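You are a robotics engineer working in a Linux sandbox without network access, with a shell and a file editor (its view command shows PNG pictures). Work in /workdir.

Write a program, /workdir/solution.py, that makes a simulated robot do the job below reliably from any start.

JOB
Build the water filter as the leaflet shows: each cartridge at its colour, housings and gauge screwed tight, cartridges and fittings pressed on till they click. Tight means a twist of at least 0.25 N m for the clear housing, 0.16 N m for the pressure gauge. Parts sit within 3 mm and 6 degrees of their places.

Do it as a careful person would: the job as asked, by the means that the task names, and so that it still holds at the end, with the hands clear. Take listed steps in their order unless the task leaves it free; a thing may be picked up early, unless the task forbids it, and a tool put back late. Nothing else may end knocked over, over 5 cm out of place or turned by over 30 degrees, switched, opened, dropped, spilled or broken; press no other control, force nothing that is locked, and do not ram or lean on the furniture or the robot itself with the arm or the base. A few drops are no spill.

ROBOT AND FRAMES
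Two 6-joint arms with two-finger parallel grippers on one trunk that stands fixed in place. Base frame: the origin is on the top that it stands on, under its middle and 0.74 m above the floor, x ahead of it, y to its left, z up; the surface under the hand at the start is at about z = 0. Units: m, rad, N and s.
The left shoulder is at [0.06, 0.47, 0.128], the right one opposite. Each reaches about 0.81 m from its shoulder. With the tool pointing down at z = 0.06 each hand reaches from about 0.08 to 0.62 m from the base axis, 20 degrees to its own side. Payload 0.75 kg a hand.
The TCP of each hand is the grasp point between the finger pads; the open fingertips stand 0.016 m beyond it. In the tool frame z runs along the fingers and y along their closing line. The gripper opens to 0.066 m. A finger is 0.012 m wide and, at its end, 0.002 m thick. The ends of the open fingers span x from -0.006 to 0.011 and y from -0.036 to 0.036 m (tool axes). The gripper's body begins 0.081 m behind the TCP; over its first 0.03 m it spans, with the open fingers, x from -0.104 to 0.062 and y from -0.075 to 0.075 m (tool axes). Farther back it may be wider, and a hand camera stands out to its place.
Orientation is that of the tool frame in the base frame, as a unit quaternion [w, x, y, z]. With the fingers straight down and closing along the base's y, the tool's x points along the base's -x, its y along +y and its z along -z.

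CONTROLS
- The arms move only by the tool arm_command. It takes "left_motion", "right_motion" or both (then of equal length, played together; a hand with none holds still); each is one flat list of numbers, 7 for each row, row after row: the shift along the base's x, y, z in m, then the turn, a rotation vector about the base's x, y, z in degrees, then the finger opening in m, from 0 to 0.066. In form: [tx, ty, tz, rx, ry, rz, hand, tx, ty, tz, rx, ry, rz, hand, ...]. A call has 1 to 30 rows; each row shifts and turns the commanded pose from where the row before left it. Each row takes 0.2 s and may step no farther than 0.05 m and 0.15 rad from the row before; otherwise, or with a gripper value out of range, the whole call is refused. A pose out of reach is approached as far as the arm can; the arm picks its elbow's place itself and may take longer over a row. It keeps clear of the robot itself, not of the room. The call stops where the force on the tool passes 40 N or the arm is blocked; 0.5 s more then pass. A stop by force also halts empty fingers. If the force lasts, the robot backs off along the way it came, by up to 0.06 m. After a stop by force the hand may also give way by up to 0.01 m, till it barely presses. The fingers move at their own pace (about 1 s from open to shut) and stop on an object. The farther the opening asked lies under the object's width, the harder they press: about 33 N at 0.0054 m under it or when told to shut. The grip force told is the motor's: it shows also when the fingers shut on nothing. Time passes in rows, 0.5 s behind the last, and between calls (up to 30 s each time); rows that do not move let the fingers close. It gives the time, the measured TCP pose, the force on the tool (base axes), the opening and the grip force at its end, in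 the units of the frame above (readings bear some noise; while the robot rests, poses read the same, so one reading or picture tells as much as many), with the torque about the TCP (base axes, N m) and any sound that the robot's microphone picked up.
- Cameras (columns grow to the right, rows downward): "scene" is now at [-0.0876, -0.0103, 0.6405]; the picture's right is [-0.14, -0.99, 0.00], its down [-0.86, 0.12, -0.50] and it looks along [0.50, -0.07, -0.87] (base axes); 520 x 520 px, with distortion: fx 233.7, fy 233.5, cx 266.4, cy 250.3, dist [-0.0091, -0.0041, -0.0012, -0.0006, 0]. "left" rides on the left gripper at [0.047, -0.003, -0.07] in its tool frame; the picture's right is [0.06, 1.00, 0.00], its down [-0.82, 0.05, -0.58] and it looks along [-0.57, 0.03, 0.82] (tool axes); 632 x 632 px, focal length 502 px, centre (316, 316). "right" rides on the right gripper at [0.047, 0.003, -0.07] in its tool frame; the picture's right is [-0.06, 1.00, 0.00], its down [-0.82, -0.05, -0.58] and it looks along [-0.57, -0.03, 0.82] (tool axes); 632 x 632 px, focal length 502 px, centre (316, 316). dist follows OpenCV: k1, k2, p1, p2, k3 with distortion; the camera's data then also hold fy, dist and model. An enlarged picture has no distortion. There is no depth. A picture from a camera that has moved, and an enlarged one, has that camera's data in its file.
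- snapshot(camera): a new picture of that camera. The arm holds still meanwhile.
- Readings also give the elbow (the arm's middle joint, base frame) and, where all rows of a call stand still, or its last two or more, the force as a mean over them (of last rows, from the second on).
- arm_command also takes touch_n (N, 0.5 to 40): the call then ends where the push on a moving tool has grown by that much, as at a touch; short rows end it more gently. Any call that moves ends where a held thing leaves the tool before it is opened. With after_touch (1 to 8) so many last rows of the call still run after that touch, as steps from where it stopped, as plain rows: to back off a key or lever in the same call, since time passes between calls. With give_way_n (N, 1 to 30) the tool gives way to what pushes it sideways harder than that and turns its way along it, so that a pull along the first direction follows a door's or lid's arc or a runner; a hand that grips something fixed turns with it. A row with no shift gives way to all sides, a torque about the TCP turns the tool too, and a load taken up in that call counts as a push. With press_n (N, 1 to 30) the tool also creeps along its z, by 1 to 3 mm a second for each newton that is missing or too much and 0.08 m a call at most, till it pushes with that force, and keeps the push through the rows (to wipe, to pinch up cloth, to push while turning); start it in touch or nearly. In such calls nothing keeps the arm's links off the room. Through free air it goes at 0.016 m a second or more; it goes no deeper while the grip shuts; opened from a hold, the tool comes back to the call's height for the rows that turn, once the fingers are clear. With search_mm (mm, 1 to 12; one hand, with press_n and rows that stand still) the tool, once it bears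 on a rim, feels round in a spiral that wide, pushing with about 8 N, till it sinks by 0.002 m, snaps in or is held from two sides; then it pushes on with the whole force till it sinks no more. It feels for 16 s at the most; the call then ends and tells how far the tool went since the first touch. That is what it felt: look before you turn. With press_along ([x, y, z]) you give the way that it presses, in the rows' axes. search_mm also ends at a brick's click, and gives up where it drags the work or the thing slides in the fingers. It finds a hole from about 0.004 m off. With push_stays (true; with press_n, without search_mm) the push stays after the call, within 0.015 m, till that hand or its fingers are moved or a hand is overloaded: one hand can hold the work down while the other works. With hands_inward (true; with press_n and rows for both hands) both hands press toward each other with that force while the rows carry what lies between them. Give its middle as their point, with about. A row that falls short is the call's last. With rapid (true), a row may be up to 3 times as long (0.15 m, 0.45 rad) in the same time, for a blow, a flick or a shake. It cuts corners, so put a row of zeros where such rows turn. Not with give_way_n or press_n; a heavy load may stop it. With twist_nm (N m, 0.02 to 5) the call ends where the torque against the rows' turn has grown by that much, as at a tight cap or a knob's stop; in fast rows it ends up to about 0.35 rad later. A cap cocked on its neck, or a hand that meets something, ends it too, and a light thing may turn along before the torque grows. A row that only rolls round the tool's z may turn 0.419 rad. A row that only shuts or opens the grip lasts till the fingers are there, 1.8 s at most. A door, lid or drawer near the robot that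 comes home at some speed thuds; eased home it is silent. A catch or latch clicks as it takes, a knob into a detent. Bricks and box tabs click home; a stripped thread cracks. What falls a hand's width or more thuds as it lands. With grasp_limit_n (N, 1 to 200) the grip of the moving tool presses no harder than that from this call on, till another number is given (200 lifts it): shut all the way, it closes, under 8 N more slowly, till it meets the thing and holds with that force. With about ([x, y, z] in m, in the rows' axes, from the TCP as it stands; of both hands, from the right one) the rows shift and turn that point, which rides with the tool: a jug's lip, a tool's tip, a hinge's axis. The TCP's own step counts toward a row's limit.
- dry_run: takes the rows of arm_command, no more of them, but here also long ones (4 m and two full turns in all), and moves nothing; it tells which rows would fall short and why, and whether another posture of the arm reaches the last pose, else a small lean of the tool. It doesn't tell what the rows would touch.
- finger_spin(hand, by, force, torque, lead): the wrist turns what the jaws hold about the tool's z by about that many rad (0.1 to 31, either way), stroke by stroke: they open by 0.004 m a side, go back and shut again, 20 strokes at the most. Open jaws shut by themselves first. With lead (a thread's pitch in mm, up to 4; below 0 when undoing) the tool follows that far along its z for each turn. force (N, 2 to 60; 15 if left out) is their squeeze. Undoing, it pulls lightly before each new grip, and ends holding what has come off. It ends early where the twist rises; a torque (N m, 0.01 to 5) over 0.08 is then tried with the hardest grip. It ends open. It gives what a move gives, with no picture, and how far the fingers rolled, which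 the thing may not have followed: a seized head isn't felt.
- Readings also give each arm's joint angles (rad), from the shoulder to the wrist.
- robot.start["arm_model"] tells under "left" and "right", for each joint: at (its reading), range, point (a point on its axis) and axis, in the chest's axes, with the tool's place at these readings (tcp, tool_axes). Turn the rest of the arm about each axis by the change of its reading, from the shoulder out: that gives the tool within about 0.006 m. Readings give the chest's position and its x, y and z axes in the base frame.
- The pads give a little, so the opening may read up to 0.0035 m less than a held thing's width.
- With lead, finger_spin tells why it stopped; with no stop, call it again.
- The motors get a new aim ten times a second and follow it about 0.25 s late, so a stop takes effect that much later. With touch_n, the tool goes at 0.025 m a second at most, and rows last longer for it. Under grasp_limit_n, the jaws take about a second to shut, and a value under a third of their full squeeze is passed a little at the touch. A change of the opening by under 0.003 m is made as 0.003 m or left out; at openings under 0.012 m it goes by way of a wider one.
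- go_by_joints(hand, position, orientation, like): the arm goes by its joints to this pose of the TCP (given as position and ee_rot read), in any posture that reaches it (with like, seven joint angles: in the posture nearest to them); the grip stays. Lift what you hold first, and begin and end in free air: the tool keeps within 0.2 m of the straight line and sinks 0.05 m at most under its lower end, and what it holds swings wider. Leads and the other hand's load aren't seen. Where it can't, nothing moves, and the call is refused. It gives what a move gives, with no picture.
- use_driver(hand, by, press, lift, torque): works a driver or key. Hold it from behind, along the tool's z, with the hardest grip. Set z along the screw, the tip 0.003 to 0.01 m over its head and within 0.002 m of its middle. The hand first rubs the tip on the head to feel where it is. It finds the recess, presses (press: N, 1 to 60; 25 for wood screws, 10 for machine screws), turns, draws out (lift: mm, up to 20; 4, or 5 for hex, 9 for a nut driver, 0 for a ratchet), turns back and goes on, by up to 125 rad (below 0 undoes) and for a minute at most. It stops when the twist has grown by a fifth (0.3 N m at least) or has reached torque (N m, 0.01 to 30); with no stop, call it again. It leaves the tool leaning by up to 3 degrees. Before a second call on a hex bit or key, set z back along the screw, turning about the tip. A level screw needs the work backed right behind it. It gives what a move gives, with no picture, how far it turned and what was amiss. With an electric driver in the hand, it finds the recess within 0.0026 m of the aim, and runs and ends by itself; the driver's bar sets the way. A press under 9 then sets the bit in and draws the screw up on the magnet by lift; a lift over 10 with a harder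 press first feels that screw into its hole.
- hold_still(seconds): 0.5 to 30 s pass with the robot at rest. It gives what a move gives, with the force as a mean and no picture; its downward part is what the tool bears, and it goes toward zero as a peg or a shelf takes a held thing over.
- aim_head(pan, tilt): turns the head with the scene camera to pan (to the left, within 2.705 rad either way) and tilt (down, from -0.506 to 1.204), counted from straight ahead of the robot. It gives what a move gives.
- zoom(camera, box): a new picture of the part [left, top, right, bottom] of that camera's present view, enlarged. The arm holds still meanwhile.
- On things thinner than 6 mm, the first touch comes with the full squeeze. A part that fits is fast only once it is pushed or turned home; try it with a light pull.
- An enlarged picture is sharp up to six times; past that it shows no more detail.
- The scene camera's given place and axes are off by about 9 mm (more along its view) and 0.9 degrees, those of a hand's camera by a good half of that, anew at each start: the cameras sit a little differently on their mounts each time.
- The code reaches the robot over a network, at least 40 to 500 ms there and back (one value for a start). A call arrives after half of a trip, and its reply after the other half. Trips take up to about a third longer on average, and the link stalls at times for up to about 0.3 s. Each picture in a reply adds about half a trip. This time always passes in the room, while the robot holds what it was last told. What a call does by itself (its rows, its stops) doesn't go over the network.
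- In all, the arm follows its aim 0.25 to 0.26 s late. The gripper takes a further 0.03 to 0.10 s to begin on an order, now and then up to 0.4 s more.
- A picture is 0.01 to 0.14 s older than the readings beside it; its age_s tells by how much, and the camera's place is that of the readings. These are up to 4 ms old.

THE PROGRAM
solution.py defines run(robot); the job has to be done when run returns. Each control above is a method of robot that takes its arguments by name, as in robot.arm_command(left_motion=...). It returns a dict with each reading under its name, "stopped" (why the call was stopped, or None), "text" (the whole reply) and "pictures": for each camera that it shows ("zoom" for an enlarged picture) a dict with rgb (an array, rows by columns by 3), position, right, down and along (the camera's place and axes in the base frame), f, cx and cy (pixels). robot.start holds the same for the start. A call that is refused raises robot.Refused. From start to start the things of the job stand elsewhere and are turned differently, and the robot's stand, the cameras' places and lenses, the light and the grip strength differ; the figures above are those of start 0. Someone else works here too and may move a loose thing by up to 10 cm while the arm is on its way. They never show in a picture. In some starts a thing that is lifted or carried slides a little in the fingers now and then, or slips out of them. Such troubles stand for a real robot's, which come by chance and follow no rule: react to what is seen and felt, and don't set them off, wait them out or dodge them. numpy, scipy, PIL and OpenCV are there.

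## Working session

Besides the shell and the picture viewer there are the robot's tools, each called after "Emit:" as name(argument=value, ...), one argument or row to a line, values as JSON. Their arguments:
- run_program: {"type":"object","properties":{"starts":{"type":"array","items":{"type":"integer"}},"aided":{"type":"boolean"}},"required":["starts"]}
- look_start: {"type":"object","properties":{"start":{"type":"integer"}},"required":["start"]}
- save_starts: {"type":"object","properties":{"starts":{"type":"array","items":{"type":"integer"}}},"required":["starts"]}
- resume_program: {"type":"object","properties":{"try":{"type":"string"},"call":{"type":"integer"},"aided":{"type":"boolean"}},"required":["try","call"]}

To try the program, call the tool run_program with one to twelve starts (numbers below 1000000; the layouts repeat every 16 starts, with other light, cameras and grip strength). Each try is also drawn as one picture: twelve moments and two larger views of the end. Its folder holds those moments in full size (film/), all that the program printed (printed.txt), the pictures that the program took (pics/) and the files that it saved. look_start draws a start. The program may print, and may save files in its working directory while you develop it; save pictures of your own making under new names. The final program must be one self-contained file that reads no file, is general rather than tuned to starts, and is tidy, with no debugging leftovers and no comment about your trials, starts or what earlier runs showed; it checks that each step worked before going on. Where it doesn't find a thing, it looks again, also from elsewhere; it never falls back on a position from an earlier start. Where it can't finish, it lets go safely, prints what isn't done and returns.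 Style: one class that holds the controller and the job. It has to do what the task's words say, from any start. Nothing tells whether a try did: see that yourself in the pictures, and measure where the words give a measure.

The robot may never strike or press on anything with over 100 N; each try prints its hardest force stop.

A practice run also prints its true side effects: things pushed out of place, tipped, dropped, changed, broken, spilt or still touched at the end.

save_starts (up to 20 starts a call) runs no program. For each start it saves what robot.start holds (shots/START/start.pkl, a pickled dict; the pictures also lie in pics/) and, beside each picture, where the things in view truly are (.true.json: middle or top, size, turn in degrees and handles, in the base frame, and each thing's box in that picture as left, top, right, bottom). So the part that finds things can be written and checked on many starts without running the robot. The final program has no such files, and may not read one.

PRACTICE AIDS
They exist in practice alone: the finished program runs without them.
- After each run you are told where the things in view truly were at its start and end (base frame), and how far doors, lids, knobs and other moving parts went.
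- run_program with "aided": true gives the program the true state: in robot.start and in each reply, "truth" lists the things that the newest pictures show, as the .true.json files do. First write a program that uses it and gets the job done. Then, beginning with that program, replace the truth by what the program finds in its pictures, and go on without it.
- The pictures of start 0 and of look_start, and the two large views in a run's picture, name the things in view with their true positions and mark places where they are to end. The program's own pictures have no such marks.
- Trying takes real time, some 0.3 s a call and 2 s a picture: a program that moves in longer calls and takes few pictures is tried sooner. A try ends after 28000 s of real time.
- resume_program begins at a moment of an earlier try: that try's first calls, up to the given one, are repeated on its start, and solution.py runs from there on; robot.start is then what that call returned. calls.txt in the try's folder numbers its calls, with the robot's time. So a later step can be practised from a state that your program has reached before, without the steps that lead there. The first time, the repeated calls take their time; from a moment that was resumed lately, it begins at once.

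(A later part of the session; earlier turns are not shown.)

```bash
cd /workdir; cat src/d_arm.py src/e_seeing.py
```

```text
# ---------------------------------------------------------------- the robot at work

class Setback(Exception):
    """A step did not go as planned."""


class FilterBuilder:
    def __init__(self, robot):
        self.robot = robot
        self.reading = dict(robot.start)
        self.arms = [self.new_arm('left', -1), self.new_arm('right', 1)]
        self.scene_fix = np.eye(4)
        self.tiles = self.base_box = self.base = self.leaflet = None
        self.parts, self.last_places, self.backdrops = [], [], []
        self.clicked = False

    def new_arm(self, hand, side):
        """An arm's state: `told` is the arm as its readings have it, `errors` its calibration."""
        stand = pose([0.06, -0.47 * side, 0.128])
        arm = SimpleNamespace(hand=hand, side=side, stand=stand, told=SimpleNamespace(side=side, stand=stand),
                              errors=np.zeros((3, 6)), opening=WIDEST, parked=False, wood=None, shunned=[],
                              load=None, grip=None, hold=None, source=None)
        self.forget_aim(arm)
        return arm

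    # ------------------------------------------------------------ moving

    def call(self, control, **arguments):
        try:
            reply = getattr(self.robot, control)(**arguments)
        except self.robot.Refused as refusal:
            raise Setback(f'{control} was refused: {refusal}') from refusal
        self.reading.update(reply)
        return reply

    def read(self, arm):
        return pose(self.reading[arm.hand + '_position'],
                    Rotation.from_quat(np.roll(self.reading[arm.hand + '_ee_rot'], -1)).as_matrix())

    def joints(self, arm):
        return inverse(arm.told, self.read(arm)) + arm.errors[0]

    def tool(self, arm):
        return forward(arm, self.joints(arm))

    def width(self, arm):
        return self.reading[arm.hand + '_grip_width']

    def forget_aim(self, arm):
        arm.aim, arm.bias = self.read(arm), np.zeros(6)

    def send(self, arm, rows, **options):
        """Plays rows. A stop or a short row leaves the robot's aim where the hand is, and a press shifts it there."""
        arm.parked = False
        for i in range(0, len(rows), 30):
            reply = self.call('arm_command', **{arm.hand + '_motion': np.ravel(rows[i:i + 30]).tolist()}, **options)
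            self.listen(arm, reply['text'].partition('heard:')[2].partition('\n')[0])
            stopped = reply['stopped'] or ('out of reach' if 'out of reach' in reply['text'] else None)
            if stopped:
                self.forget_aim(arm)
                return stopped
        if 'press_n' in options:
            arm.aim = pose(origin(self.read(arm)), arm.aim[:3, :3])
        return None

    def listen(self, arm, heard):
        """Notes a click; a pop tells that the push fit under the hand has come undone."""
        for sound in re.findall('snap|click|pop', heard):
            self.clicked = sound != 'pop'
            for part in self.parts:
                if sound == 'pop' and part.kind not in ('ring', *THREADS) and norm((part.T - self.tool(arm))[:2, 3]) < 0.035:
                    part.fast = part.done = False

    def wait(self, arm, rows=1, **options):
        return self.send(arm, [[0] * 6 + [arm.opening]] * rows, **options)

    def fingers(self, arm, opening):
        arm.opening = opening
        self.wait(arm)

    def press(self, arm, force, **options):
        """Presses straight down and eases off again."""
        self.wait(arm, 12, press_n=force, press_along=[0, 0, -1], **options)
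        if force > 5:
            self.wait(arm, 5, press_n=3, press_along=[0, 0, -1])

    def roll(self, arm, angle, step=0.41, **options):
        """Turns the wrist alone, clockwise seen from behind; tells why it stopped early, if it did."""
        count = 1 + int(abs(angle) / step)
        row = [0, 0, 0, *np.degrees(arm.aim[:3, 2] * angle / count), arm.opening]
        arm.aim = spun(arm.aim, angle)
        return self.send(arm, [row] * count, **options)

    def twist(self, arm):
        return -self.read(arm)[:3, 2] @ self.reading[arm.hand + '_wrist_torque']

    def lag(self, arm):
        return inverse(arm.told, arm.aim) - inverse(arm.told, self.read(arm))

    def move(self, arm, *goals, step=0.04, tries=3):
        """Moves through the goals, leading each joint by its sag and by its friction play."""
        path = joint_path(arm, self.joints(arm), goals, step)
        lag, aims = self.lag(arm), [arm.aim]
        for q, way in zip(path[1:], np.diff(path, axis=0)):
            lag = lag + (arm.bias + np.sign(way) * PLAY - lag) * ramp(abs(way), 0, rad(0.06)) ** 2
            aims.append(forward(arm.told, q - arm.errors[0] + lag))
        arm.aim = aims[-1]
        stopped = self.send(arm, [[*row, arm.opening] for row in rows_through(np.array(aims), step)])
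        if stopped and tries and ('out of reach' in stopped or 'left the tool' in stopped and not arm.load):
            nearest = norm(inverse(arm, np.array(goals)) - self.joints(arm), axis=1).argmin()
            self.move(arm, *goals[nearest:], step=step, tries=tries - 1)
            return
        if stopped:
            arm.shunned.append(goals[-1])
            raise Setback(f'the {arm.hand} arm stopped: {stopped}')
        lag = self.lag(arm)
        arm.bias = np.clip(arm.bias, lag - PLAY, lag + PLAY)
        if step <= 0.008:
            sliding = (self.joints(arm) - path[0]) * np.sign(way) > rad(0.15)
            arm.bias[sliding] = (lag - np.sign(way) * PLAY)[sliding]

    def settle(self, arm, goal, aside=0.001, upright=0.0012, tries=10):
        """Brings the load's foot, or else the fingertips, to where the goal has them; gives the error that is left.
        Small errors are trimmed by the elbow and the wrist alone, which have the least play."""
        point, errors = origin(arm.hold) if arm.load else FINGERTIPS, []
        while True:
            q = self.joints(arm)
            points = place(forward(arm, q + 1e-4 * np.eye(7, 6)), point)[:, 0]
            errors.append(error := points[6] - place(goal, point)[0])
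            leeway = max(len(errors) / 4, 1)
            stuck = len(errors) > 2 and norm(error) > 0.0025 and norm(error - errors[-3]) < 0.001
            if (norm(error[:2]) < leeway * aside and abs(error[2]) < leeway * upright or len(errors) > tries
                    or stuck or self.reading[arm.hand + '_ft_force'][2] > 7 and error[2] > upright):
                return error
            if norm(error) > 0.008 or lean(inv(goal) @ self.tool(arm)) > rad(2.5):
                self.move(arm, goal, step=0.004)
            else:
                slopes = (points[2:5] - points[6]).T / 1e-4
                first = int(abs(error[2]) < 0.7 * upright)
                q[2 + first:5] -= 0.9 * np.linalg.solve(slopes[:3 - first, first:], error[:3 - first])
                self.move(arm, forward(arm, q), step=0.003)

    # ------------------------------------------------------------ seeing with the hands

    @staticmethod
    def camera_pose(arm, view, errors):
        """Where a hand's camera truly was, given the errors of the joints, its mount and the arm's stand."""
        true = SimpleNamespace(side=arm.side, stand=nudged(arm.told.stand, errors[2]))
        return forward(true, view.joints + errors[0]) @ view.mount @ nudged(np.eye(4), errors[1])

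    def mount_view(self, arm, view):
        """Places a hand's view by the arm's calibration and masks the fingers out."""
        view.T, fingers = self.camera_pose(arm, view, arm.errors), np.zeros_like(view.open)
        for side in (-1, 1):
            points = finger_points(view.width, side, 9)
            cover(fingers, project(view, place(forward(arm, view.joints + arm.errors[0]), points[points[:, 2] > -0.045])))
        view.open = 1 - cv2.dilate(fingers, np.ones((15, 15), 'u1'))
        return develop(view)

    def look(self, arm):
        """A view from the hand at rest."""
        self.wait(arm, 2)
        view = make_view(self.call('snapshot', camera=arm.hand)['pictures'][arm.hand], arm.wood)
        arm.wood = view.wood
        view.joints, view.mount, view.width = inverse(arm.told, self.read(arm)), inv(self.read(arm)) @ view.T, self.width(arm)
        return self.mount_view(arm, view)

    def viewpoints(self, arm, targets, yaws, tilts, heights):
        """The safe tool poses, at these heights, from which the hand's camera looks at one of the targets."""
        index, yaw, tilt, height = grid(range(len(targets)), rad(yaws), rad(tilts), heights).T
        target = np.array(targets)[index.astype(int)]
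        T = tool_pose(target, bearing(arm, target) + yaw, tilt)
        eye, along = place(T, CAMERA)[:, 0], T[:, :3, :3] @ CAMERA_AXIS
        T = shifted(T, target - eye - along * ((2 * target[:, 2] - eye[:, 2] - height) / along[:, 2])[:, None])
        T = T[reaches(arm, T) & (norm(T[:, :2, 3], axis=1) > 0.17)]
        return T[self.clearance(arm, T, hand_points(WIDEST)) > 0.028]

    def look_from(self, arm, T):
        arm.opening = WIDEST
        self.travel(arm, T)
        return self.look(arm)

    def register(self, view, shift, tilt):
        """Where the base shows in a view whose camera is only roughly placed."""
        T, _ = search(view, BASE, self.base, [2.5 * shift, 2.5 * shift, 0, 0, 0, 2 * tilt])
        return refine(view, BASE, T, [shift] * 3 + [tilt] * 3, widths=(14, 10, 6, 4, 2))

    def adjust(self, arm, views, fingers=None):
        """Fits an arm's errors so that its views show the base, and the fingers, where they are; gives the views it trusts."""
        views = [view for view in views if view.quality > max(0.22, 0.6 * max(other.quality for other in views))]
        if not views:
            return views
        spreads = np.array([[0.02, 0.01, 0.01, 0.04, 0.04, 0.04], [0.005] * 3 + [0.008] * 3,
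                            [0.02, 0.02, 0.005, 0.005, 0.005, 0.03]])
        stack = SimpleNamespace(joints=np.array([view.joints for view in views]), mount=views[0].mount)

        def misfits(x):
            errors = x.reshape(3, 6) * spreads
            own = misfit(views[0], fingers, np.eye(4), stack.mount @ nudged(np.eye(4), errors[1])) if fingers else []
            return np.concatenate([x, own, *(misfit(view, view.matches, self.base, camera)
                                             for view, camera in zip(views, self.camera_pose(arm, stack, errors)))])

        x = (arm.errors / spreads).ravel()
        for scale in (20, 0.7):
            x = least_squares(misfits, x, loss='soft_l1', f_scale=scale, max_nfev=15).x
        arm.errors = x.reshape(3, 6) * spreads
        arm.stand = nudged(arm.told.stand, arm.errors[2])
        return views

    @staticmethod
    def find_fingers(views):
        """The fingers' edges in the mean of several views, where all else is blurred; they tell how the camera sits."""
        view = develop(SimpleNamespace(**{**vars(views[0]), 'T': views[0].mount, 'open': np.ones_like(views[0].open),
                                          'rgb': sum(view.rgb.astype('f4') for view in views) / len(views)}))
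        T, quality = max((fit(view, FINGERS, pose(shift * Z), [[0.016, 0.016, 0.005, 0, 0, 0]], [0.003] * 3 + [0.008] * 3)
                          for shift in np.linspace(-0.018, 0.018, 5)), key=lambda item: item[1])
        return match(view, FINGERS, T, 2) if quality > 0.35 else None

    def calibrate(self, arm):
        """Views the base from very different postures to learn where the arm's tool and camera truly are."""
        targets = origin(self.base) + 0.04 * Z - arm.side * np.outer([0, 0.07, 0.14], Y)
        poses = self.viewpoints(arm, targets, [0, 30, -30, 60, -60, 90, -90, 120, -120], [0, 15, -20], [0.26, 0.22, 0.18])
        postures, picked = inverse(arm, poses) * [3, 3, 3, 1.5, 1.5, 0.7], [0]
        while len(picked) < 24:
            picked.append(norm(postures[:, None] - postures[picked], axis=2).min(1).argmax())
        views = []

        def take_in(view, T):
            view.plain.quality = edge_score(view, edges_of(view, BASE, T), T, 1)
            view.plain.matches = match(view, BASE, T, 2)

        for first, *rest in (picked[:12], picked[12:]):
            for i in [first, *sorted(rest, key=lambda i: abs(postures[i, 5]))]:
                with suppress(Setback):
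                    view = self.look_from(arm, poses[i])
                    take_in(view, self.register(view, 0.02, 0.05))
                    views.append(view.plain)
                    self.adjust(arm, views)
            fingers = len(views) > 7 and self.find_fingers(views)
            if fingers and len(self.adjust(arm, views, fingers)) > 3:
                for _ in range(2):
                    for view in (self.mount_view(arm, view) for view in views):
                        take_in(view, fit(view, BASE, self.base, [[0.004, 0.004, 0, 0, 0, 0]], [0.002] * 3 + [0.005] * 3)[0])
                    trusted = self.adjust(arm, views, fingers)
                if len(trusted) > 6:
                    return
        raise Setback(f'the {arm.hand} camera does not see the base and the fingers well enough')

    def assembly(self):
        """A model of the base with the parts that are finished on it."""
        done = [part for part in self.parts if part.done]
        whole = model(np.vstack([BASE.shape, *(moved(inv(self.base) @ part.T, part.model.shape) for part in done)]),
                      [], sum((part.model.rims for part in done), BASE.rims), BASE.lines)
        return whole, self.shapes(*done)

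    def base_in(self, view):
        """The base as this view has it, which takes up what the calibration leaves."""
        whole, others = self.assembly()
        hidden = np.zeros_like(view.open)
        for part in (arm.load for arm in self.arms if arm.load):
            if part.kind == 'ring':
                hidden[view.tints['red'] > 0.3] = 1
            else:
                hidden |= silhouette(view, moved(part.T, part.model.shape))
        view.open = view.open * (1 - cv2.dilate(hidden, np.ones((5, 5), 'u1')))
        if shown(view, whole, self.base, others) < 35:
            return self.base
        T, quality = fit(view, whole, self.base, [[0.004, 0.004, 0, 0, 0, 0], [0.015, 0.015, 0, 0, 0, 0.045]],
                         [0.002, 0.002, 0.001, 0.002, 0.002, 0.005], others=others)
        return T if quality > 0.3 else self.base

    # ------------------------------------------------------------ seeing from the head

    def scene_view(self, box):
        view = make_view(self.call('zoom', camera='scene', box=[float(edge) for edge in box])['pictures']['zoom'])
        view.T = self.scene_fix @ view.T
        return develop(view)

    def find_base(self):
        """Finds the base, which from then on fixes the frame, and the leaflet."""
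        for pan, tilt in [(0, 1.05), (0.15, 0.95), (-0.15, 1.15)]:
            self.call('aim_head', pan=pan, tilt=tilt)
            wide = develop(make_view(self.call('snapshot', camera='scene')['pictures']['scene']))
            self.base = self.search_base(wide)
            middle = project(wide, origin(self.base) + 0.04 * Z)[0]
            self.base_box = [*middle - 0.29 * wide.f, *middle + 0.29 * wide.f]
            view = self.scene_view(self.base_box)
            seen = self.register(view, 0.008, 0.016)
            if edge_score(view, edges_of(view, BASE, seen), seen, 1) > 0.35:
                break
        else:
            raise Setback('the base is not in sight')
        self.base = spun(pose(origin(seen) * [1, 1, 0]), heading(seen[:3, 0]))
        self.scene_fix = self.base @ inv(seen)
        wide.T = self.scene_fix @ wide.T
        corners = project(wide, np.array([[0.2, 0.57, 0], [0.2, -0.57, 0], [0.7, 0, 0.13], [-0.02, 0, 0]]))
        (left, _), (right, _), (_, top), (_, bottom) = corners.clip(0, len(wide.open))
        self.tiles = [[x, top, x + bottom - top, bottom] for x in (left, right - bottom + top)]
        view = self.scene_view(self.tiles[0])
        poses = nudged(self.base, grid(np.arange(0.1, 0.3, 0.003), np.arange(-0.05, 0.25, 0.003), *[[0]] * 4))
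        self.leaflet = poses[colour_score(view, LEAFLET, poses).argmax()]

    @staticmethod
    def search_base(view):
        poses = nudged(np.eye(4), grid(np.arange(0.1, 0.6, 0.01), np.arange(-0.3, 0.3, 0.01), [0], [0], [0],
                                       rad(np.arange(-30, 31, 6))))
        return search(view, BASE, poses[colour_score(view, BASE, poses).argmax()], [0.02, 0.02, 0, 0, 0, 0.08])[0]

    def follow_base(self):
        """Notes where the base has been pushed to, with the parts on it."""
        self.park_all()
        whole, others = self.assembly()
        T, quality = fit(self.scene_view(self.base_box), whole, self.base, [[0.004, 0.004, 0, 0, 0, 0.02], [0.1, 0.1, 0, 0, 0, 0.3]],
                         [0.003, 0.003, 0, 0, 0, 0.015], others=others)
        if quality > 0.3:
            for part in self.parts:
                if part.seat:
                    part.T = T @ inv(self.base) @ part.T
            self.base = T

    def missing(self):
        return [kind for kind in PARTS
                if sum(p.kind == kind for p in self.parts) < sum(step.kind == kind for step in STEPS)]

    def occupant(self, seat):
        return next((part for part in self.parts if part.seat is seat), None)

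    def still_there(self, part, views):
        """Whether a view shows the part at its place, or none could show it."""
        others = self.shapes(part)
        shares = [shown(view, part.model, part.T, others) / len(edges_of(view, part.model, part.T)[0]) for view in views]
        view = views[int(np.argmax(shares))]
        return max(shares) < 0.4 or search(view, part.model, part.T, [0.01, 0.01, 0, 0, 0, 0], others=others)[1] > 0.25

    def lose(self, part):
        """Forgets a part, to be looked for anew."""
        self.parts = self.others(part)
        self.last_places = [origin(part.T) * [1, 1, 0], *self.last_places[:1]]

    def explained(self, view, plate=('white', 'grey')):
        """A copy of a view without the colours of the known parts, and without these colours of the base."""
        view = SimpleNamespace(**{**vars(view), 'tints': dict(view.tints)})
        explain(view, [place(self.base, grid([-0.07, 0.07], [-0.19, 0.19], [0, 0.033])), *map(skin, moved(self.base, BASE.shape))], plate)
        explain(view, map(skin, np.vstack([MAST[:2], self.shapes()])))
        return view

    def detect(self, views):
        """Adds the missing parts that these views show standing on the top; gives them."""
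        views, known = [self.explained(view) for view in views], len(self.parts)
        spots = np.where((self.gaps(SPOTS + 0.02 * Z) > 0.008) & (SPOTS[..., 1] > self.base[1, 3] - BENCH), 1, np.nan)[..., None] * SPOTS
        for kind in self.missing():
            found = [item for view in views for item in spot(view, PARTS[kind], spots + REST_HEIGHT * Z * (kind == 'ring'), 5, self.shapes())]
            for T, quality in sorted(found, key=lambda item: -item[1]):
                if quality > 0.3 and kind in self.missing() and all(norm((T - p.T)[:2, 3]) > 0.025 for p in self.parts):
                    self.parts.append(new_part(kind, T))
                    for view in views:
                        explain(view, map(skin, moved(T, PARTS[kind].shape)))
        return self.parts[known:]

    def suspects(self, views, backdrops):
        """The likeliest places where these views show a thing that is not accounted for."""
        spots = SPOTS + 2 * PLATE[2] * Z * (gap_to_box(SPOTS + 0.01 * Z, self.base, PLATE) < 0)[..., None]
        found = [item for view, backdrop in zip(views, backdrops)
                 for item in oddities(self.explained(view, ['grey' if backdrop else 'odd']), spots, backdrop)
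                 if self.gaps(item[1] + 0.03 * Z) > 0 and (backdrop or item[1][1] > self.base[1, 3] - BENCH)]
        return [near for _, near in sorted(found, key=lambda item: -item[0])[:4]]

    def identify(self, view, near):
        """Adds the missing part that a hand's view shows near this place: standing, fallen or on its seat."""
        found, edge = [], gap_to_box(near * [1, 1, 0] + PLATE[2] * Z, self.base, PLATE)[0]
        view = self.explained(view, ['wood'])
        for kind in self.missing():
            part = new_part(kind, pose(near))
            floors = itertools.compress([0, 2 * PLATE[2], REST_HEIGHT], [edge > -0.016, edge < 0.02, edge > 0 and kind == 'ring'])
            rests = [shifted(rest, [*near[:2], floor]) for floor in floors for rest in part.model.rests[:None if self.backdrops else 1]]
            part.T, quality = resting(view, part.model, rests, self.around(part))
            found.append((quality, part))
            for seat in STEPS:
                part = new_part(kind, self.base @ seat.T, seat)
                if seat.kind == kind and not self.occupant(seat) and norm(origin(part.T)[:2] - near[:2]) < 0.04:
                    found.append((self.view_seat(view, part) + 0.1, part))
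        quality, part = max(found, key=lambda item: item[0], default=(0, None))
        if quality > 0.4:
            self.parts.append(part)

    def examine(self, near, doubtful=None):
        """Looks for the missing parts at and round a place; a doubtful part there must show itself anew."""
        view = self.look_over(near + (doubtful.model.height / 2 if doubtful else 0.01) * Z)
        if view:
            self.parts = self.others(doubtful)
            self.identify(view, near)
        if view and self.missing():
            standing = self.detect([view])
            self.parts = self.others(*standing)
            for other in [origin(part.T) for part in standing] + self.suspects([view], [None]):
                self.identify(view, other)

    def look_over(self, target):
        """A view of a place from whichever hand gets there."""
        for arm in sorted(self.arms, key=lambda arm: arm.side * target[1]):
            for T in self.viewpoints(arm, [target], [0, 60, -60], [-15, 5, 25], [0.24, 0.2])[:2]:
                with suppress(Setback):
                    self.park(self.arms[arm.side < 0])
                    return self.look_from(arm, T)
        return None

    def survey(self, *wanted):
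        """Brings the places of the loose parts up to date. The hands check what the head has newly found,
        and search the whole top for a wanted part that it does not see."""
        views = [self.scene_view(box) for box in self.tiles]
        for part in self.parts:
            if not part.seat and not self.still_there(part, views):
                self.lose(part)
        for part in self.detect(views) if self.missing() else []:
            if self.backdrops or not part.model.round:
                self.examine(place(part.T, part.model.skin).mean(0) * [1, 1, 0], part)
        for near in self.suspects(views, self.backdrops) + self.last_places if self.missing() else []:
            if self.missing():
                self.examine(near)
        eye = origin(views[0].T) * [1, 1, 0]
        hidden = [(origin(p.T) + 0.15 * (origin(p.T) - eye)) * [1, 1, 0] for p in self.parts if p.model.height > 0.05]
        for near in hidden + list(grid([0.12, 0.3, 0.48], [-0.42, -0.14, 0.14, 0.42], [0])):
            if set(self.missing()) & set(wanted):
                self.examine(near)
        self.backdrops = self.backdrops or [view.plain for view in views]
        self.park_all()

    # ------------------------------------------------------------ seeing a part from close by

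    def around(self, part):
        return np.vstack([self.shapes(part), moved(self.base, BASE.shape)])

    def locate(self, view, part):
        """Finds a part near its known place."""
        others, spreads = self.around(part), freedom(part.model, part.T)
        T, quality = search(view, part.model, part.T, [0.014, 0.014, 0, 0, 0, 5 * spreads[5]], others=others)
        if quality < 0.2:
            self.lose(part)
            raise Setback(f'the {part.kind} is not where it was')
        T = refine(view, part.model, T, spreads, others=others)
        part.T, _ = read_end(view, part.model, T)
        if part.T is not T:
            raise Setback(f'the {part.kind} lies the other way round')

    def check_hold(self, arm, view):
        """Finds how the load lies in the fingers now."""
        self.check_grip(arm)
        part, tool = arm.load, self.tool(arm)
        T, spin = tool @ arm.hold, int(part.kind == 'elbow')
        ahead = np.cross(tool[:3, 1], T[:3, 2])
        frame = pose(place(tool, np.array([PAD, 0, 0.01]))[0], np.c_[ahead, np.cross(T[:3, 2], ahead), T[:3, 2]])
        ring = part.kind == 'ring'
        ranges = [[0.002, 0.002, 0.002, 0, 0, 0], [0.004, 0.002, 0.004 if ring else 0.01, 0, 0.1, 0.1 * spin],
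                  [0.003, 0.002, 0.004, 0, 0.1 if spin else 0.4, 0.6 * spin],
                  [0.006, 0, 0.3 * part.model.height, 0, 0.15, 0]]
        T, quality = fit(view, part.model, T, ranges, [0.002, 0.001, 0.003, 0.03 if ring else 0.005, 0.03, 0.05 * spin], frame)
        if quality < 0.15:
            raise Setback(f'the {part.kind} does not lie in the fingers as it should')
        arm.hold, part.T = inv(tool) @ T, T

    def view_seat(self, view, part):
        """Finds how a part sits on its seat; tells how well the view shows it there."""
        home, spin = self.base_in(view) @ part.seat.T, 0 if part.model.round else 1
        if part.kind == 'ring':
            way, tilt, offset, height = grid(YAWS, rad([0, 8, 16, 22, 28, 34]), [0, 0.003, 0.006, 0.01], np.arange(0, 0.023, 0.003)).T
            low = np.c_[np.cos(way), np.sin(way), 0 * way]
            poses = nudged(home, np.c_[low * offset[:, None] + np.outer(height, Z), np.cross(Z, low) * tilt[:, None]])
            poses = poses[(height > 0.028 * np.sin(tilt) - 0.002) & (offset < 0.001 + 0.02 * tilt)]
            others, edges = self.around(part), edges_of(view, part.model, home)
            rough = edge_scores(view, edges, poses, 4) + colour_score(view, part.model, poses)
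            fits = [refine(view, part.model, T, [0.002, 0.002, 0.003, 0.1, 0.1, 0], others=others, widths=(10, 6, 3, 2))
                    for T in poses[np.argsort(-rough)[:24:4]]]
            fits = [refine(view, part.model, home, [0.0004] * 3 + [0.005] * 3, others=others, widths=(6, 3, 2))] + [
                T for T in fits if place(inv(home) @ T, circle(0.028))[:, 2].min() > -0.003]
            qualities = [score(view, part.model, T[None], others=others)[0] + 0.12 * (T is fits[0]) for T in fits]
            T, quality = fits[int(np.argmax(qualities))], max(qualities)
        else:
            others = self.around(part)
            T, quality = search(view, part.model, shifted(home, 0.005 * Z), [0.001, 0.001, 0.009, 0, 0, 0.4 * spin], others=others)
            T = refine(view, part.model, T, [0.0002, 0.0002, 0.005, 0.003, 0.003, 0.05 * spin], others=others)
        part.T = self.base @ part.seat.T @ inv(home) @ T
        return quality

    def inspect(self, arm, part):
        """Looks at a part on its seat, from above if need be; gives its pose in the seat's frame."""
        if self.view_seat(self.look(arm), part) < 0.2:
            view = self.look_over(origin(part.T) + part.model.height / 2 * Z)
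            if not view or self.view_seat(view, part) < 0.15:
                if not part.fast:
                    self.lose(part)
                    raise Setback(f'the {part.kind} is not on its seat')
                part.T = self.base @ part.seat.T
        return inv(self.base @ part.seat.T) @ part.T
```

```bash
cd /workdir; cat src/f_planning.py src/g_job.py
```

```text
    # ------------------------------------------------------------ planning

    def shapes(self, *skipped):
        return np.vstack([np.zeros((0, 9))] + [moved(part.T, part.model.shape) for part in self.others(*skipped)])

    def others(self, *skipped):
        return [part for part in self.parts if not any(part is other for other in skipped)]

    def gaps(self, points, *skipped):
        """Each point's distance from the room and its things, up to 0.03 m; the top and the plate may be come close to."""
        flat = points.reshape(-1, 3)
        x, y, z = place(inv(self.leaflet), flat).T
        board = np.max([0.8 * (LEAFLET_SLOPE * z - x), -y - 0.03, y - LEAFLET_WIDTH], 0)
        gap = np.min([z + 0.013, SILL - x, board, gap_to_box(flat, shifted(self.base, -0.013 * Z), PLATE)], 0).clip(None, 0.03)
        for shape in [MAST, *(moved(arm.stand, TURRET) for arm in self.arms), *np.split(moved(self.base, BASE.shape), [3, 6, 9]),
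                      *(moved(part.T, part.model.shape) for part in self.others(*skipped))]:
            ends, margin = shape[:, :6].reshape(-1, 3), shape[:, 6:8].max() + 0.03
            near = np.flatnonzero(z < ends[:, 2].max() + 0.035)
            near = near[((flat[near] > ends.min(0) - margin) & (flat[near] < ends.max(0) + margin)).all(1)]
            gap[near] = np.minimum(gap[near], gap_to_shape(flat[near], shape))
        return gap.reshape(points.shape[:-1])

    def clearance(self, arm, poses, points, *skipped):
        """For each tool pose, how near these points of the tool and the arm's links come to anything."""
        elbow = elbow_of(arm, inverse(arm, poses))
        links = np.concatenate([np.linspace(0.3 * origin(arm.stand) + 0.7 * elbow, elbow, 2, axis=-2),
                                np.linspace(elbow, wrist_of(poses), 6, axis=-2)], -2)
        links = [links + 0.035 * way for way in (-Z, X, -X, Y, -Y)]
        return self.gaps(np.concatenate([place(poses, points), *links], -2), *skipped).min(-1)

    def travel(self, arm, goal):
        """Goes to the goal by the shortest of several ways that keeps the arm and its load clear."""
        start, q = self.tool(arm), self.joints(arm)
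        points = hand_points(max(arm.opening, self.width(arm)))
        if arm.load:
            points = np.vstack([points, place(arm.hold, arm.load.model.skin), place(arm.hold, circle(0.012))])

        def rising(T, height):
            return [drawn_in(arm, shifted(T, rise * Z)) for rise in np.linspace(0, height - T[2, 3], 4)[1:] if rise > 0.002]

        def route(height, detour):
            up, down = rising(start, height), [*rising(goal, height)[::-1], goal]
            middle = forward(arm, (inverse(arm, [start, *up][-1]) + inverse(arm, down[0])) / 2)
            legs = [up, [drawn_in(arm, shifted(middle, detour)), down[0]], down[1:]]
            poses = forward(arm, joint_path(arm, q, sum(legs, []), 0.018))
            steps = np.diff(origin(poses), axis=0)
            gap = self.clearance(arm, poses, points, arm.load)
            risk = ((0.03 - np.minimum(gap[1:], gap[:-1])) / 0.008) ** 2 @ norm(steps[:, :2], axis=1)
            barred = gap.min() < min(gap[0], gap[-1], 0.008) - 0.002 or not reaches(arm, poses[len(poses) // 2])
            return norm(steps, axis=1).sum() + risk + 10 * barred + 8 * (1 - reaches(arm, poses).mean()), legs

        heights = np.arange(min(start[2, 3], goal[2, 3]), 0.37, 0.03)
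        cost, legs = min((route(height, 0 * Z) for height in heights), key=lambda item: item[0])
        if cost > 10:
            cost, legs = min((route(height, detour) for height in heights[::2] for detour in circle(0.09, 0.03)),
                             key=lambda item: item[0])
        if cost > 10 or not reaches(arm, goal):
            arm.shunned.append(goal)
            raise Setback(f'the {arm.hand} arm has no clear way')
        for leg in filter(None, legs):
            self.move(arm, *leg)

    def park(self, arm):
        if not arm.parked:
            self.travel(arm, self.parking(arm))
            arm.parked = True

    def park_all(self):
        for arm in self.arms:
            self.park(arm)

    @staticmethod
    def parking(arm):
        return tool_pose([0.24, -0.5 * arm.side, 0.27], 0)

    def burdens(self, arm, part, grasps, opening, standoffs, lift):
        """What each tool pose at a part costs, with its way in and out and a lift; infinite where it is barred."""
        way = np.array([backed(grasps, share * standoffs[:, None]) for share in (0, 0.5, 1)])
        able = reaches(arm, way[::2]).all(0) & reaches(arm, shifted(grasps, lift * Z))
        palm = place(grasps[able], PALM)
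        able[able] = np.minimum(palm[..., 2], gap_to_box(palm, self.base, PLATE)).min(-1) > 0.006
        way = way[:, able]
        gap = self.clearance(arm, way, hand_points(opening), part).min(0)
        costs = np.full(able.shape, np.inf)
        costs[able] = np.where(gap > 0.002, (ramp(gap, 0.016, 0) * 3.2) ** 2 + 0.4 * ramp(stretch(arm, way[0]), 0.57, 0.6)
                               + 0.06 * inverse(arm, way[0])[:, 5] ** 2, np.inf)
        for T in arm.shunned:
            costs += 4 * ramp(norm(place(grasps, PALM) - place(T, PALM), axis=-1).mean(-1), 0.09, 0.03)
        return costs

    def grasp_costs(self, arm, part, T, lift=0.015):
        """The cost of every grasp of a part that stands at T, by grip and yaw."""
        return self.burdens(arm, part, T @ part.model.grasps, part.model.opening, part.model.standoffs, lift)

    @staticmethod
    def pairings(model, taking, giving):
        """Costs by grip, yaw of the grasp, and the part's turn from taking to giving."""
        return np.stack([model.costs + taking + np.roll(giving, -k, 1) for k in range(len(YAWS))], -1)

    def free_spots(self, part):
        """Places on the top in front of or beside the base with room all round."""
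        spots = grid(np.arange(0.14, self.base[0, 3] + 0.07, 0.04), np.arange(-0.44, 0.45, 0.04), [0])
        room = self.gaps(spots[:, None] + np.vstack([circle(r, 0.018, 12) for r in (0.01, 0.04)]), part).min(1)
        return spots[(room > 0.015) & (gap_to_box(spots, self.base, PLATE) > 0.06) & (abs(spots[:, 1]) < spots[:, 0] + 0.1)]

    def plan(self, seat):
        """The best next carry toward filling the seat: straight to it, or to a spot where the part can be taken anew."""
        parts = [part for part in self.parts if part.kind == seat.kind and not part.seat]
        if not parts:
            raise Setback(f'no loose {seat.kind} is in sight')
        if all(lean(part.T) > rad(15) for part in parts):
            return self.plan_righting(parts[0])
        parts = [part for part in parts if lean(part.T) <= rad(15)]
        model, T, plans = parts[0].model, self.base @ seat.T, []
        dropped = seat.entry + 0.008 if seat.kind == 'ring' else 0
        steep = np.where(abs(model.tilts) > model.steepest, np.inf, 0)[:, None]
        giving = [self.grasp_costs(arm, parts[0], shifted(T, dropped * Z), seat.entry + HOVER - dropped) + steep
                  for arm in self.arms]
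        takers = [(part, arm, self.grasp_costs(arm, part, part.T)) for part in parts for arm in self.arms]

        def offer(part, arm, costs, target, seat):
            grip, yaw, spin = np.unravel_index(costs.argmin(), costs.shape)
            plans.append(SimpleNamespace(cost=costs.min(), part=part, arm=arm, seat=seat, target=spun(target, YAWS[spin]),
                                         grip=grip_of(model, grip, yaw)))

        keyed = 0 if model.round else np.where(YAWS == 0, 0, np.inf)
        for part, arm, taking in takers:
            offer(part, arm, self.pairings(model, taking, giving[arm.side > 0]) + keyed, T, seat)
        if min(plan.cost for plan in plans) > RELAY_COST + 1 and seat.kind != 'ring':
            takers = sorted(takers, key=lambda item: self.pairings(model, item[2], np.zeros_like(item[2])).min())[:2]
            for spot in sorted(self.free_spots(parts[0]), key=lambda spot: norm(spot - origin(T)))[:30]:
                there = [self.grasp_costs(arm, takers[0][0], pose(spot)) for arm in self.arms]
                onward = np.min([self.pairings(model, b, a).min((0, 1)) for a, b in zip(there, giving)], 0)
                for part, arm, taking in takers:
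                    costs = self.pairings(model, taking, there[arm.side > 0]) + (onward.min() if model.round else onward)
                    offer(part, arm, costs + RELAY_COST, pose(spot), None)
        best = min(plans, key=lambda plan: plan.cost)
        if np.isinf(best.cost):
            raise Setback(f'no grasp brings the {seat.kind} to its place')
        return best

    def plan_righting(self, part):
        """The best carry that stands a fallen part up, or else lays it so that the next carry can."""
        model, grips, options = part.model, list(fallen_grips(part.model, part.T)), []
        tipping = 0.55 * np.arctan(2 * model.shape[0, 6] / model.height)
        for arm, grip in itertools.product(self.arms, grips):
            taking = self.burdens(arm, part, (part.T @ grip.T)[None, None], grip.opening, np.array([grip.standoff]), 0.02).item()
            for tilt in RIGHTING_TILTS if np.isfinite(taking) else []:
                T = tool_pose(0 * Z, 0, tilt) @ inv(grip.T)
                T = shifted(T, -np.r_[place(T, model.waist * Z)[0, :2], place(T, model.skin)[:, 2].min()])
                miss = abs(lean(T) - lean(model.rests))
                if miss[0] < tipping or miss.min() < rad(10):
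                    outlook = 4 * miss[0] / tipping if miss[0] < tipping else 14 + 20 * (T[2, 2] < -0.9) + 10 * miss.min()
                    options.append((taking + outlook + tilt ** 2 + grip.tilt ** 2, arm, grip, T))
        spots = self.free_spots(part)
        frames = spun(pose(spots)[:, None], YAWS)
        standoffs, tilted = np.full(len(spots), 0.06), backed(tool_pose(0.015 * Z, 0, rad(45)), 0.007)
        onward = np.min([self.burdens(arm, part, frames @ tilted, WIDEST, standoffs, 0.02) for arm in self.arms], 0).clip(None, 20)
        best = SimpleNamespace(cost=np.inf)
        for bound, arm, grip, T in sorted(options, key=lambda option: option[0]):
            if bound > best.cost - 2:
                break
            costs = bound + self.burdens(arm, part, frames @ T @ grip.T, grip.opening, standoffs, 0.03)
            costs += 3 * norm(spots - origin(part.T), axis=1)[:, None]
            if lean(T) > tipping:
                costs += np.roll(onward, -round(heading(-T[:3, 2]) / YAWS[1]), 1)
            if costs.min(initial=np.inf) < best.cost:
                best = SimpleNamespace(cost=costs.min(), part=part, arm=arm, seat=None, grip=grip,
                                       target=frames[np.unravel_index(costs.argmin(), costs.shape)] @ T)
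        if np.isinf(best.cost):
            raise Setback(f'no hand can pick up the fallen {part.kind}')
        return best

    def plan_turning(self, part):
        """The arm, the upright grasp and the pose to come from for screwing a part that stands on its thread."""
        options = []
        for arm, tips, tilt in itertools.product(self.arms, THREADS[part.kind].tips, rad([0, 2, 4, 6, 8])):
            yaw = bearing(arm, origin(part.T))
            grasp = backed(tool_pose(origin(part.T) + (tips + 0.008) * Z, yaw, tilt), TIP - 0.008)
            standoff = part.model.height - tips + 0.024
            starts = backed(tool_pose(origin(grasp), yaw, rad(np.arange(0, 41, 8))), standoff)
            sweep = self.gaps(place(spun(grasp, YAWS), hand_points(part.model.width + SLACK, 9)), part).min()
            if reaches(arm, grasp) and reaches(arm, starts).any() and sweep > 0.002:
                cost = 0.5 * np.degrees(tilt) - 10 * tips + 6 * ramp(sweep, 0.009, 0.002) + stretch(arm, grasp)
                options.append((cost, arm, inv(part.T) @ grasp, inv(part.T) @ starts[np.argmax(stretch(arm, starts) < REACH - 0.004)]))
        if not options:
            raise Setback(f'no hand can turn the {part.kind}')
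        return min(options, key=lambda option: option[0])[1:]

    def plan_push(self, part, point, opening, yaw_costs=0):
        """The arm and the tool pose that put the fingertips on this point from above."""
        tilts = TILTS[:7, None]
        poses = backed(tool_pose(point, YAWS, tilts), TIP) @ pose(-PAD * X)
        costs = np.array([self.burdens(arm, part, shifted(poses, 0.02 * Z), opening, np.full(len(tilts), 0.04), 0)
                          + (tilts / 0.2) ** 2 + yaw_costs for arm in self.arms])
        if np.isinf(costs.min()):
            raise Setback(f'no hand can push the {part.kind} home')
        side, tilt, yaw = np.unravel_index(costs.argmin(), costs.shape)
        return self.arms[side], poses[tilt, yaw]

    # ------------------------------------------------------------ handling

    def close_in(self, arm, start, goal):
        """Goes from start to goal in ever slower stages; gives the error that is left."""
        way = forward(arm, joint_path(arm, inverse(arm, start), [goal], 0.001))
        self.move(arm, way[len(way) // 8], way[-min(17, len(way) // 2)])
        self.move(arm, way[-5], step=0.006)
        return self.settle(arm, goal, aside=0.0015)

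    def approach(self, arm, part, grasp, start, opening):
        """Brings the open fingers round a part by sight; grasp and start are tool poses in the part's frame."""
        arm.opening = opening
        for _ in range(3):
            self.travel(arm, drawn_in(arm, part.T @ start))
            before = origin(part.T)
            self.locate(self.look(arm), part)
            if norm(origin(part.T) - before) < 0.008:
                break
        if norm(self.close_in(arm, drawn_in(arm, part.T @ start), part.T @ grasp)) > 0.005:
            arm.shunned.append(part.T @ grasp)
            self.move(arm, drawn_in(arm, part.T @ start))
            raise Setback(f'the fingers did not get round the {part.kind}')

    def holds(self, arm, width):
        return -0.005 < self.width(arm) - width < 0.004 and self.width(arm) > 0.003

    def check_grip(self, arm):
        if not self.holds(arm, arm.grip.width):
            raise Setback(f'the {arm.load.kind} is not in the fingers')

    def take(self, arm, part, grip):
        self.approach(arm, part, grip.T, backed(grip.T, grip.standoff), grip.opening)
        self.fingers(arm, 0)
        arm.load, arm.grip, arm.source, arm.hold = part, grip, part.T, inv(self.tool(arm)) @ part.T
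        arm.hold[1, 3] = inv(grip.T)[1, 3]
        self.check_grip(arm)

    def carry(self, arm, target, height):
        """Brings the load to this height over the target and looks at it there; gives the view."""
        for _ in range(3):
            self.travel(arm, drawn_in(arm, shifted(target, height * Z) @ inv(arm.hold)))
            view, expected = self.look(arm), place(self.tool(arm) @ arm.hold, arm.load.model.skin)
            self.check_hold(arm, view)
            if norm(place(arm.load.T, arm.load.model.skin) - expected, axis=1).max() < 0.007:
                break
        return view

    def lower(self, arm, target, height, **tolerances):
        """Lowers the load till its foot is at this height over the target; gives the error that is left."""
        goal = shifted(target, height * Z) @ inv(arm.hold)
        if self.tool(arm)[2, 3] > goal[2, 3] + 0.007:
            self.move(arm, shifted(goal, 0.004 * Z), step=0.006)
        return self.settle(arm, goal, **tolerances)

    def withdraw(self, arm, start, distance):
        """Lifts the load, or draws the empty hand back along its fingers, slowly till it has come free."""
        way = Z if arm.load else -start[:3, 2]
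        for _ in range(4):
            self.move(arm, drawn_in(arm, shifted(start, 0.015 * way)), step=0.006)
            if (origin(self.tool(arm)) - origin(start)) @ way > 0.009:
                break
        if distance:
            self.move(arm, drawn_in(arm, shifted(start, distance * way)))

    def release(self, arm):
        part, grasp = arm.load, self.tool(arm)
        part.T, arm.load = grasp @ arm.hold, None
        self.fingers(arm, arm.grip.opening)
        self.withdraw(arm, grasp, arm.grip.standoff)

    def set_down(self, arm, target):
        """Sets the load down from over the target."""
        part = arm.load
        self.lower(arm, target, 0.005, aside=0.004, upright=0.002)
        self.press(arm, 1.5)
        self.release(arm)
        part.T = shifted(target, (part.T - target)[:3, 3] * [1, 1, 0])

    def lay_down(self, arm, target):
        """Lifts the load, turns it as the target has it and leaves it there, to be looked for anew."""
        part, lift = arm.load, 0.025 + 0.3 * arm.load.model.height
        self.withdraw(arm, self.tool(arm), lift)
        self.travel(arm, drawn_in(arm, shifted(target, lift * Z) @ inv(arm.hold)))
        self.set_down(arm, target)
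        self.lose(part)

    # ------------------------------------------------------------ mounting

    def mount(self, arm, seat, target):
        """Sets the load on its seat and lets go of it."""
        part, on_base = arm.load, inv(self.base) @ target
        for spiral in (3, 4, 5):
            view = self.carry(arm, self.base @ on_base, seat.entry + HOVER + 0.022 * (seat.kind == 'ring'))
            target = self.base_in(view) @ on_base
            try:
                if self.insert(arm, seat, target, spiral):
                    part.seat = seat
            finally:
                if not part.seat:
                    depth = seat.entry - (inv(target) @ self.tool(arm) @ arm.hold)[2, 3]
                    self.withdraw(arm, self.tool(arm), max(depth, 0) + HOVER)
            if part.seat:
                self.release(arm)
                self.judge(arm, part)
                return
        raise Setback(f'the {seat.kind} does not go onto its seat')

    def insert(self, arm, seat, target, spiral):
        """Lowers the load onto its guide and presses it home unless it has a thread; tells whether it went on."""
        self.lower(arm, target, seat.entry + 0.003, aside=0.0008)
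        self.check_grip(arm)
        if seat.kind == 'ring':
            self.lower(arm, target, seat.entry - 0.001, tries=1)
            return True
        if seat.kind == 'housing':
            if self.lower(arm, target, seat.entry - 0.012, aside=0.003, upright=0.004, tries=2)[2] > 0.006:
                self.press(arm, 6, search_mm=6)
            if self.lower(arm, target, 0.018, upright=0.002)[2] > 0.008:
                return False
            self.press(arm, 3)
            return True
        for feel in ({}, {'search_mm': spiral}):
            self.press(arm, 5, **feel)
            if not self.clicked:
                self.check_hold(arm, self.look(arm))
            if self.clicked or (inv(target) @ arm.load.T)[2, 3] < min(seat.entry, 0.014) - 0.0025:
                if not self.clicked and seat.kind not in THREADS:
                    self.press(arm, PUSH)
                return True
        return False

    def judge(self, arm, part):
        """Looks at a part on its seat and notes whether it is finished."""
        part.fast |= self.clicked
        T = self.inspect(arm, part)
        if part.kind == 'ring':
            part.done = T[2, 3] < 0.002 and lean(T) < rad(4)
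        else:
            part.fast |= part.pushes > 2 and T[2, 3] < 0.003
            part.done = part.fast and T[2, 3] < 0.004 and (part.model.round or abs(heading(T[:3, 0])) < rad(3.5))
        if part.done:
            part.T = spun(self.base @ part.seat.T, heading(T[:3, 0]))

    def stroke_ring(self, part):
        """Strokes a ring that hangs askew on its socket outward and down by its high side."""
        axis, opening = part.T[:3, 2], 0.048
        arm, goal = self.plan_push(part, origin(self.base @ part.seat.T) + 0.007 * Z, opening,
                                   12 * np.cos(YAWS - heading(axis)) ** 2)
        out = goal[:3, 1] * -np.sign(goal[:3, 1] @ axis)
        touch = origin(part.T) + 0.0245 * (out - out @ axis * axis) + 0.006 * axis
        first = shifted(goal, touch + 0.003 * Z - place(goal, FINGERTIPS)[0] - (opening / 2 + 0.001) * out)
        self.reach_down(arm, first, opening)
        rim = shifted(goal, min(0.018, first[2, 3] - goal[2, 3] - 0.007) * Z + 0.001 * out)
        self.move(arm, shifted(first, -0.004 * Z), rim, step=0.003)
        self.settle(arm, goal, aside=0.002, upright=0.002, tries=3)
        self.withdraw(arm, goal, 0.06)
        self.judge(arm, part)

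    def push_home(self, part):
        """Pushes a part down its seat with the fingertips."""
        arm, goal = self.plan_push(part, origin(part.T) + (part.model.height + 0.002) * Z, 0.004)
        self.reach_down(arm, goal, 0.004)
        self.press(arm, PUSH)
        part.pushes += 1
        self.withdraw(arm, goal, 0.05)
        self.fingers(arm, part.model.opening)
        self.judge(arm, part)

    def align(self, part):
        """Takes hold of a fitting on its seat, turns it the right way and presses it home."""
        costs = np.array([part.model.costs + self.grasp_costs(arm, part, part.T, 0) for arm in self.arms])
        if np.isinf(costs.min()):
            raise Setback(f'no hand can take hold of the {part.kind}')
        side, grip, yaw = np.unravel_index(costs.argmin(), costs.shape)
        arm = self.arms[side]
        self.take(arm, part, grip_of(part.model, grip, yaw))
        for _ in range(3):
            part.T = self.tool(arm) @ arm.hold
            error = heading((inv(self.base @ part.seat.T) @ part.T)[:3, 0])
            if abs(error) > rad(1):
                self.move(arm, spun(part.T, -error) @ inv(arm.hold), step=0.006)
        self.press(arm, PUSH)
        part.pushes += 1
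        self.release(arm)
        self.judge(arm, part)

    def reach_down(self, arm, goal, opening):
        start, arm.opening = drawn_in(arm, backed(goal, 0.04)), opening
        self.travel(arm, start)
        self.close_in(arm, start, goal)

    def screw(self, part):
        """Turns a part down its thread, stroke by stroke, till the twist asked for is reached."""
        arm, grasp, start = self.plan_turning(part)
        on_rim = (inv(self.base @ part.seat.T) @ part.T)[2, 3] > 0.011
        self.approach(arm, part, grasp, start, part.model.opening)
        if on_rim:
            self.fingers(arm, 0)
            self.press(arm, 6, search_mm=3)
        self.fingers(arm, part.model.width + SLACK)
        for _ in range(6):
            self.roll(arm, -STROKE - arm.side * self.joints(arm)[5], twist_nm=0.3)
            self.fingers(arm, 0)
            gripped = self.holds(arm, part.model.width)
            stopped = gripped and self.roll(arm, STROKE - 0.1 - arm.side * self.joints(arm)[5], step=0.09, twist_nm=0.2)
            part.fast = bool(stopped) and self.tighten(arm, THREADS[part.kind].twist)
            self.fingers(arm, part.model.width + SLACK)
            if stopped or not gripped:
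                self.move(arm, part.T @ grasp)
            if part.fast or not gripped:
                break
        self.move(arm, part.T @ grasp)
        self.fingers(arm, part.model.opening)
        self.move(arm, drawn_in(arm, part.T @ start))
        self.judge(arm, part)

    def tighten(self, arm, twist):
        """Turns on in small steps; tells whether the wrist comes to bear this twist."""
        for _ in range(9):
            self.roll(arm, 0.025)
            if self.twist(arm) > twist:
                return True
        return False

    # ------------------------------------------------------------ the job

    def advance(self, seat):
        """Does the next thing that the seat needs."""
        self.clicked = False
        self.follow_base()
        if not self.occupant(seat):
            self.survey(seat.kind)
        part = self.occupant(seat)
        if part:
            finish = {'gauge': self.screw, 'housing': self.screw, 'ring': self.stroke_ring, 'elbow': self.align, 'spout': self.align}
            finish.get(part.kind, self.push_home)(part)
            return
        plan = self.plan(seat)
        self.take(plan.arm, plan.part, plan.grip)
        if lean(plan.part.T) > rad(15):
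            self.lay_down(plan.arm, plan.target)
            return
        self.withdraw(plan.arm, self.tool(plan.arm), 0)
        if plan.seat:
            self.mount(plan.arm, seat, plan.target)
        else:
            self.carry(plan.arm, plan.target, HOVER)
            self.set_down(plan.arm, plan.target)

    def filled(self, seat):
        return any(part.seat is seat and part.done for part in self.parts)

    def free_hands(self):
        """Puts back whatever a hand still holds."""
        for arm in self.arms:
            part = arm.load
            if part and not part.seat and self.width(arm) > 0.003:
                self.lay_down(arm, arm.source)
            elif part:
                self.release(arm)
                if not part.seat:
                    self.lose(part)

    def prepare(self):
        for arm in self.arms:
            self.move(arm, shifted(self.tool(arm), max(0.26 - self.tool(arm)[2, 3], 0) * Z), self.parking(arm))
            arm.parked = True
        self.find_base()
        self.detect([self.scene_view(box) for box in self.tiles])
        for arm in self.arms:
            self.calibrate(arm)
            self.park_all()
        self.parts = []
        self.survey(*PARTS)

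    def ordered_steps(self):
        """The leaflet's steps; of like parts, the one that is hardest to reach comes first, while it has no neighbours."""
        def nearness(seat):
            return -min(norm(origin(self.base @ seat.T) - origin(arm.stand)) for arm in self.arms)

        return [seat for _, like in itertools.groupby(STEPS, lambda seat: seat.kind) for seat in sorted(like, key=nearness)]

    def assemble(self):
        """Works on the first unfinished step till none is left, or one has been tried too often."""
        steps = self.ordered_steps()
        tries = [0] * len(steps)
        while not all(map(self.filled, steps)):
            index = [*map(self.filled, steps)].index(False)
            tries[index] += 1
            if tries[index] > PATIENCE:
                return
            try:
                self.free_hands()
                self.advance(steps[index])
            except Setback as setback:
                print(f'{steps[index].kind}: {setback}')

    def build(self):
        try:
            self.prepare()
            self.assemble()
        except Setback as setback:
            print(setback)
        for _ in range(3):
            with suppress(Setback):
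                self.free_hands()
                self.park_all()
        left = [seat.kind for seat in STEPS if not self.filled(seat)]
        print('Not done: ' + ', '.join(left) if left else 'The filter is built.')


def run(robot):
    FilterBuilder(robot).build()
```

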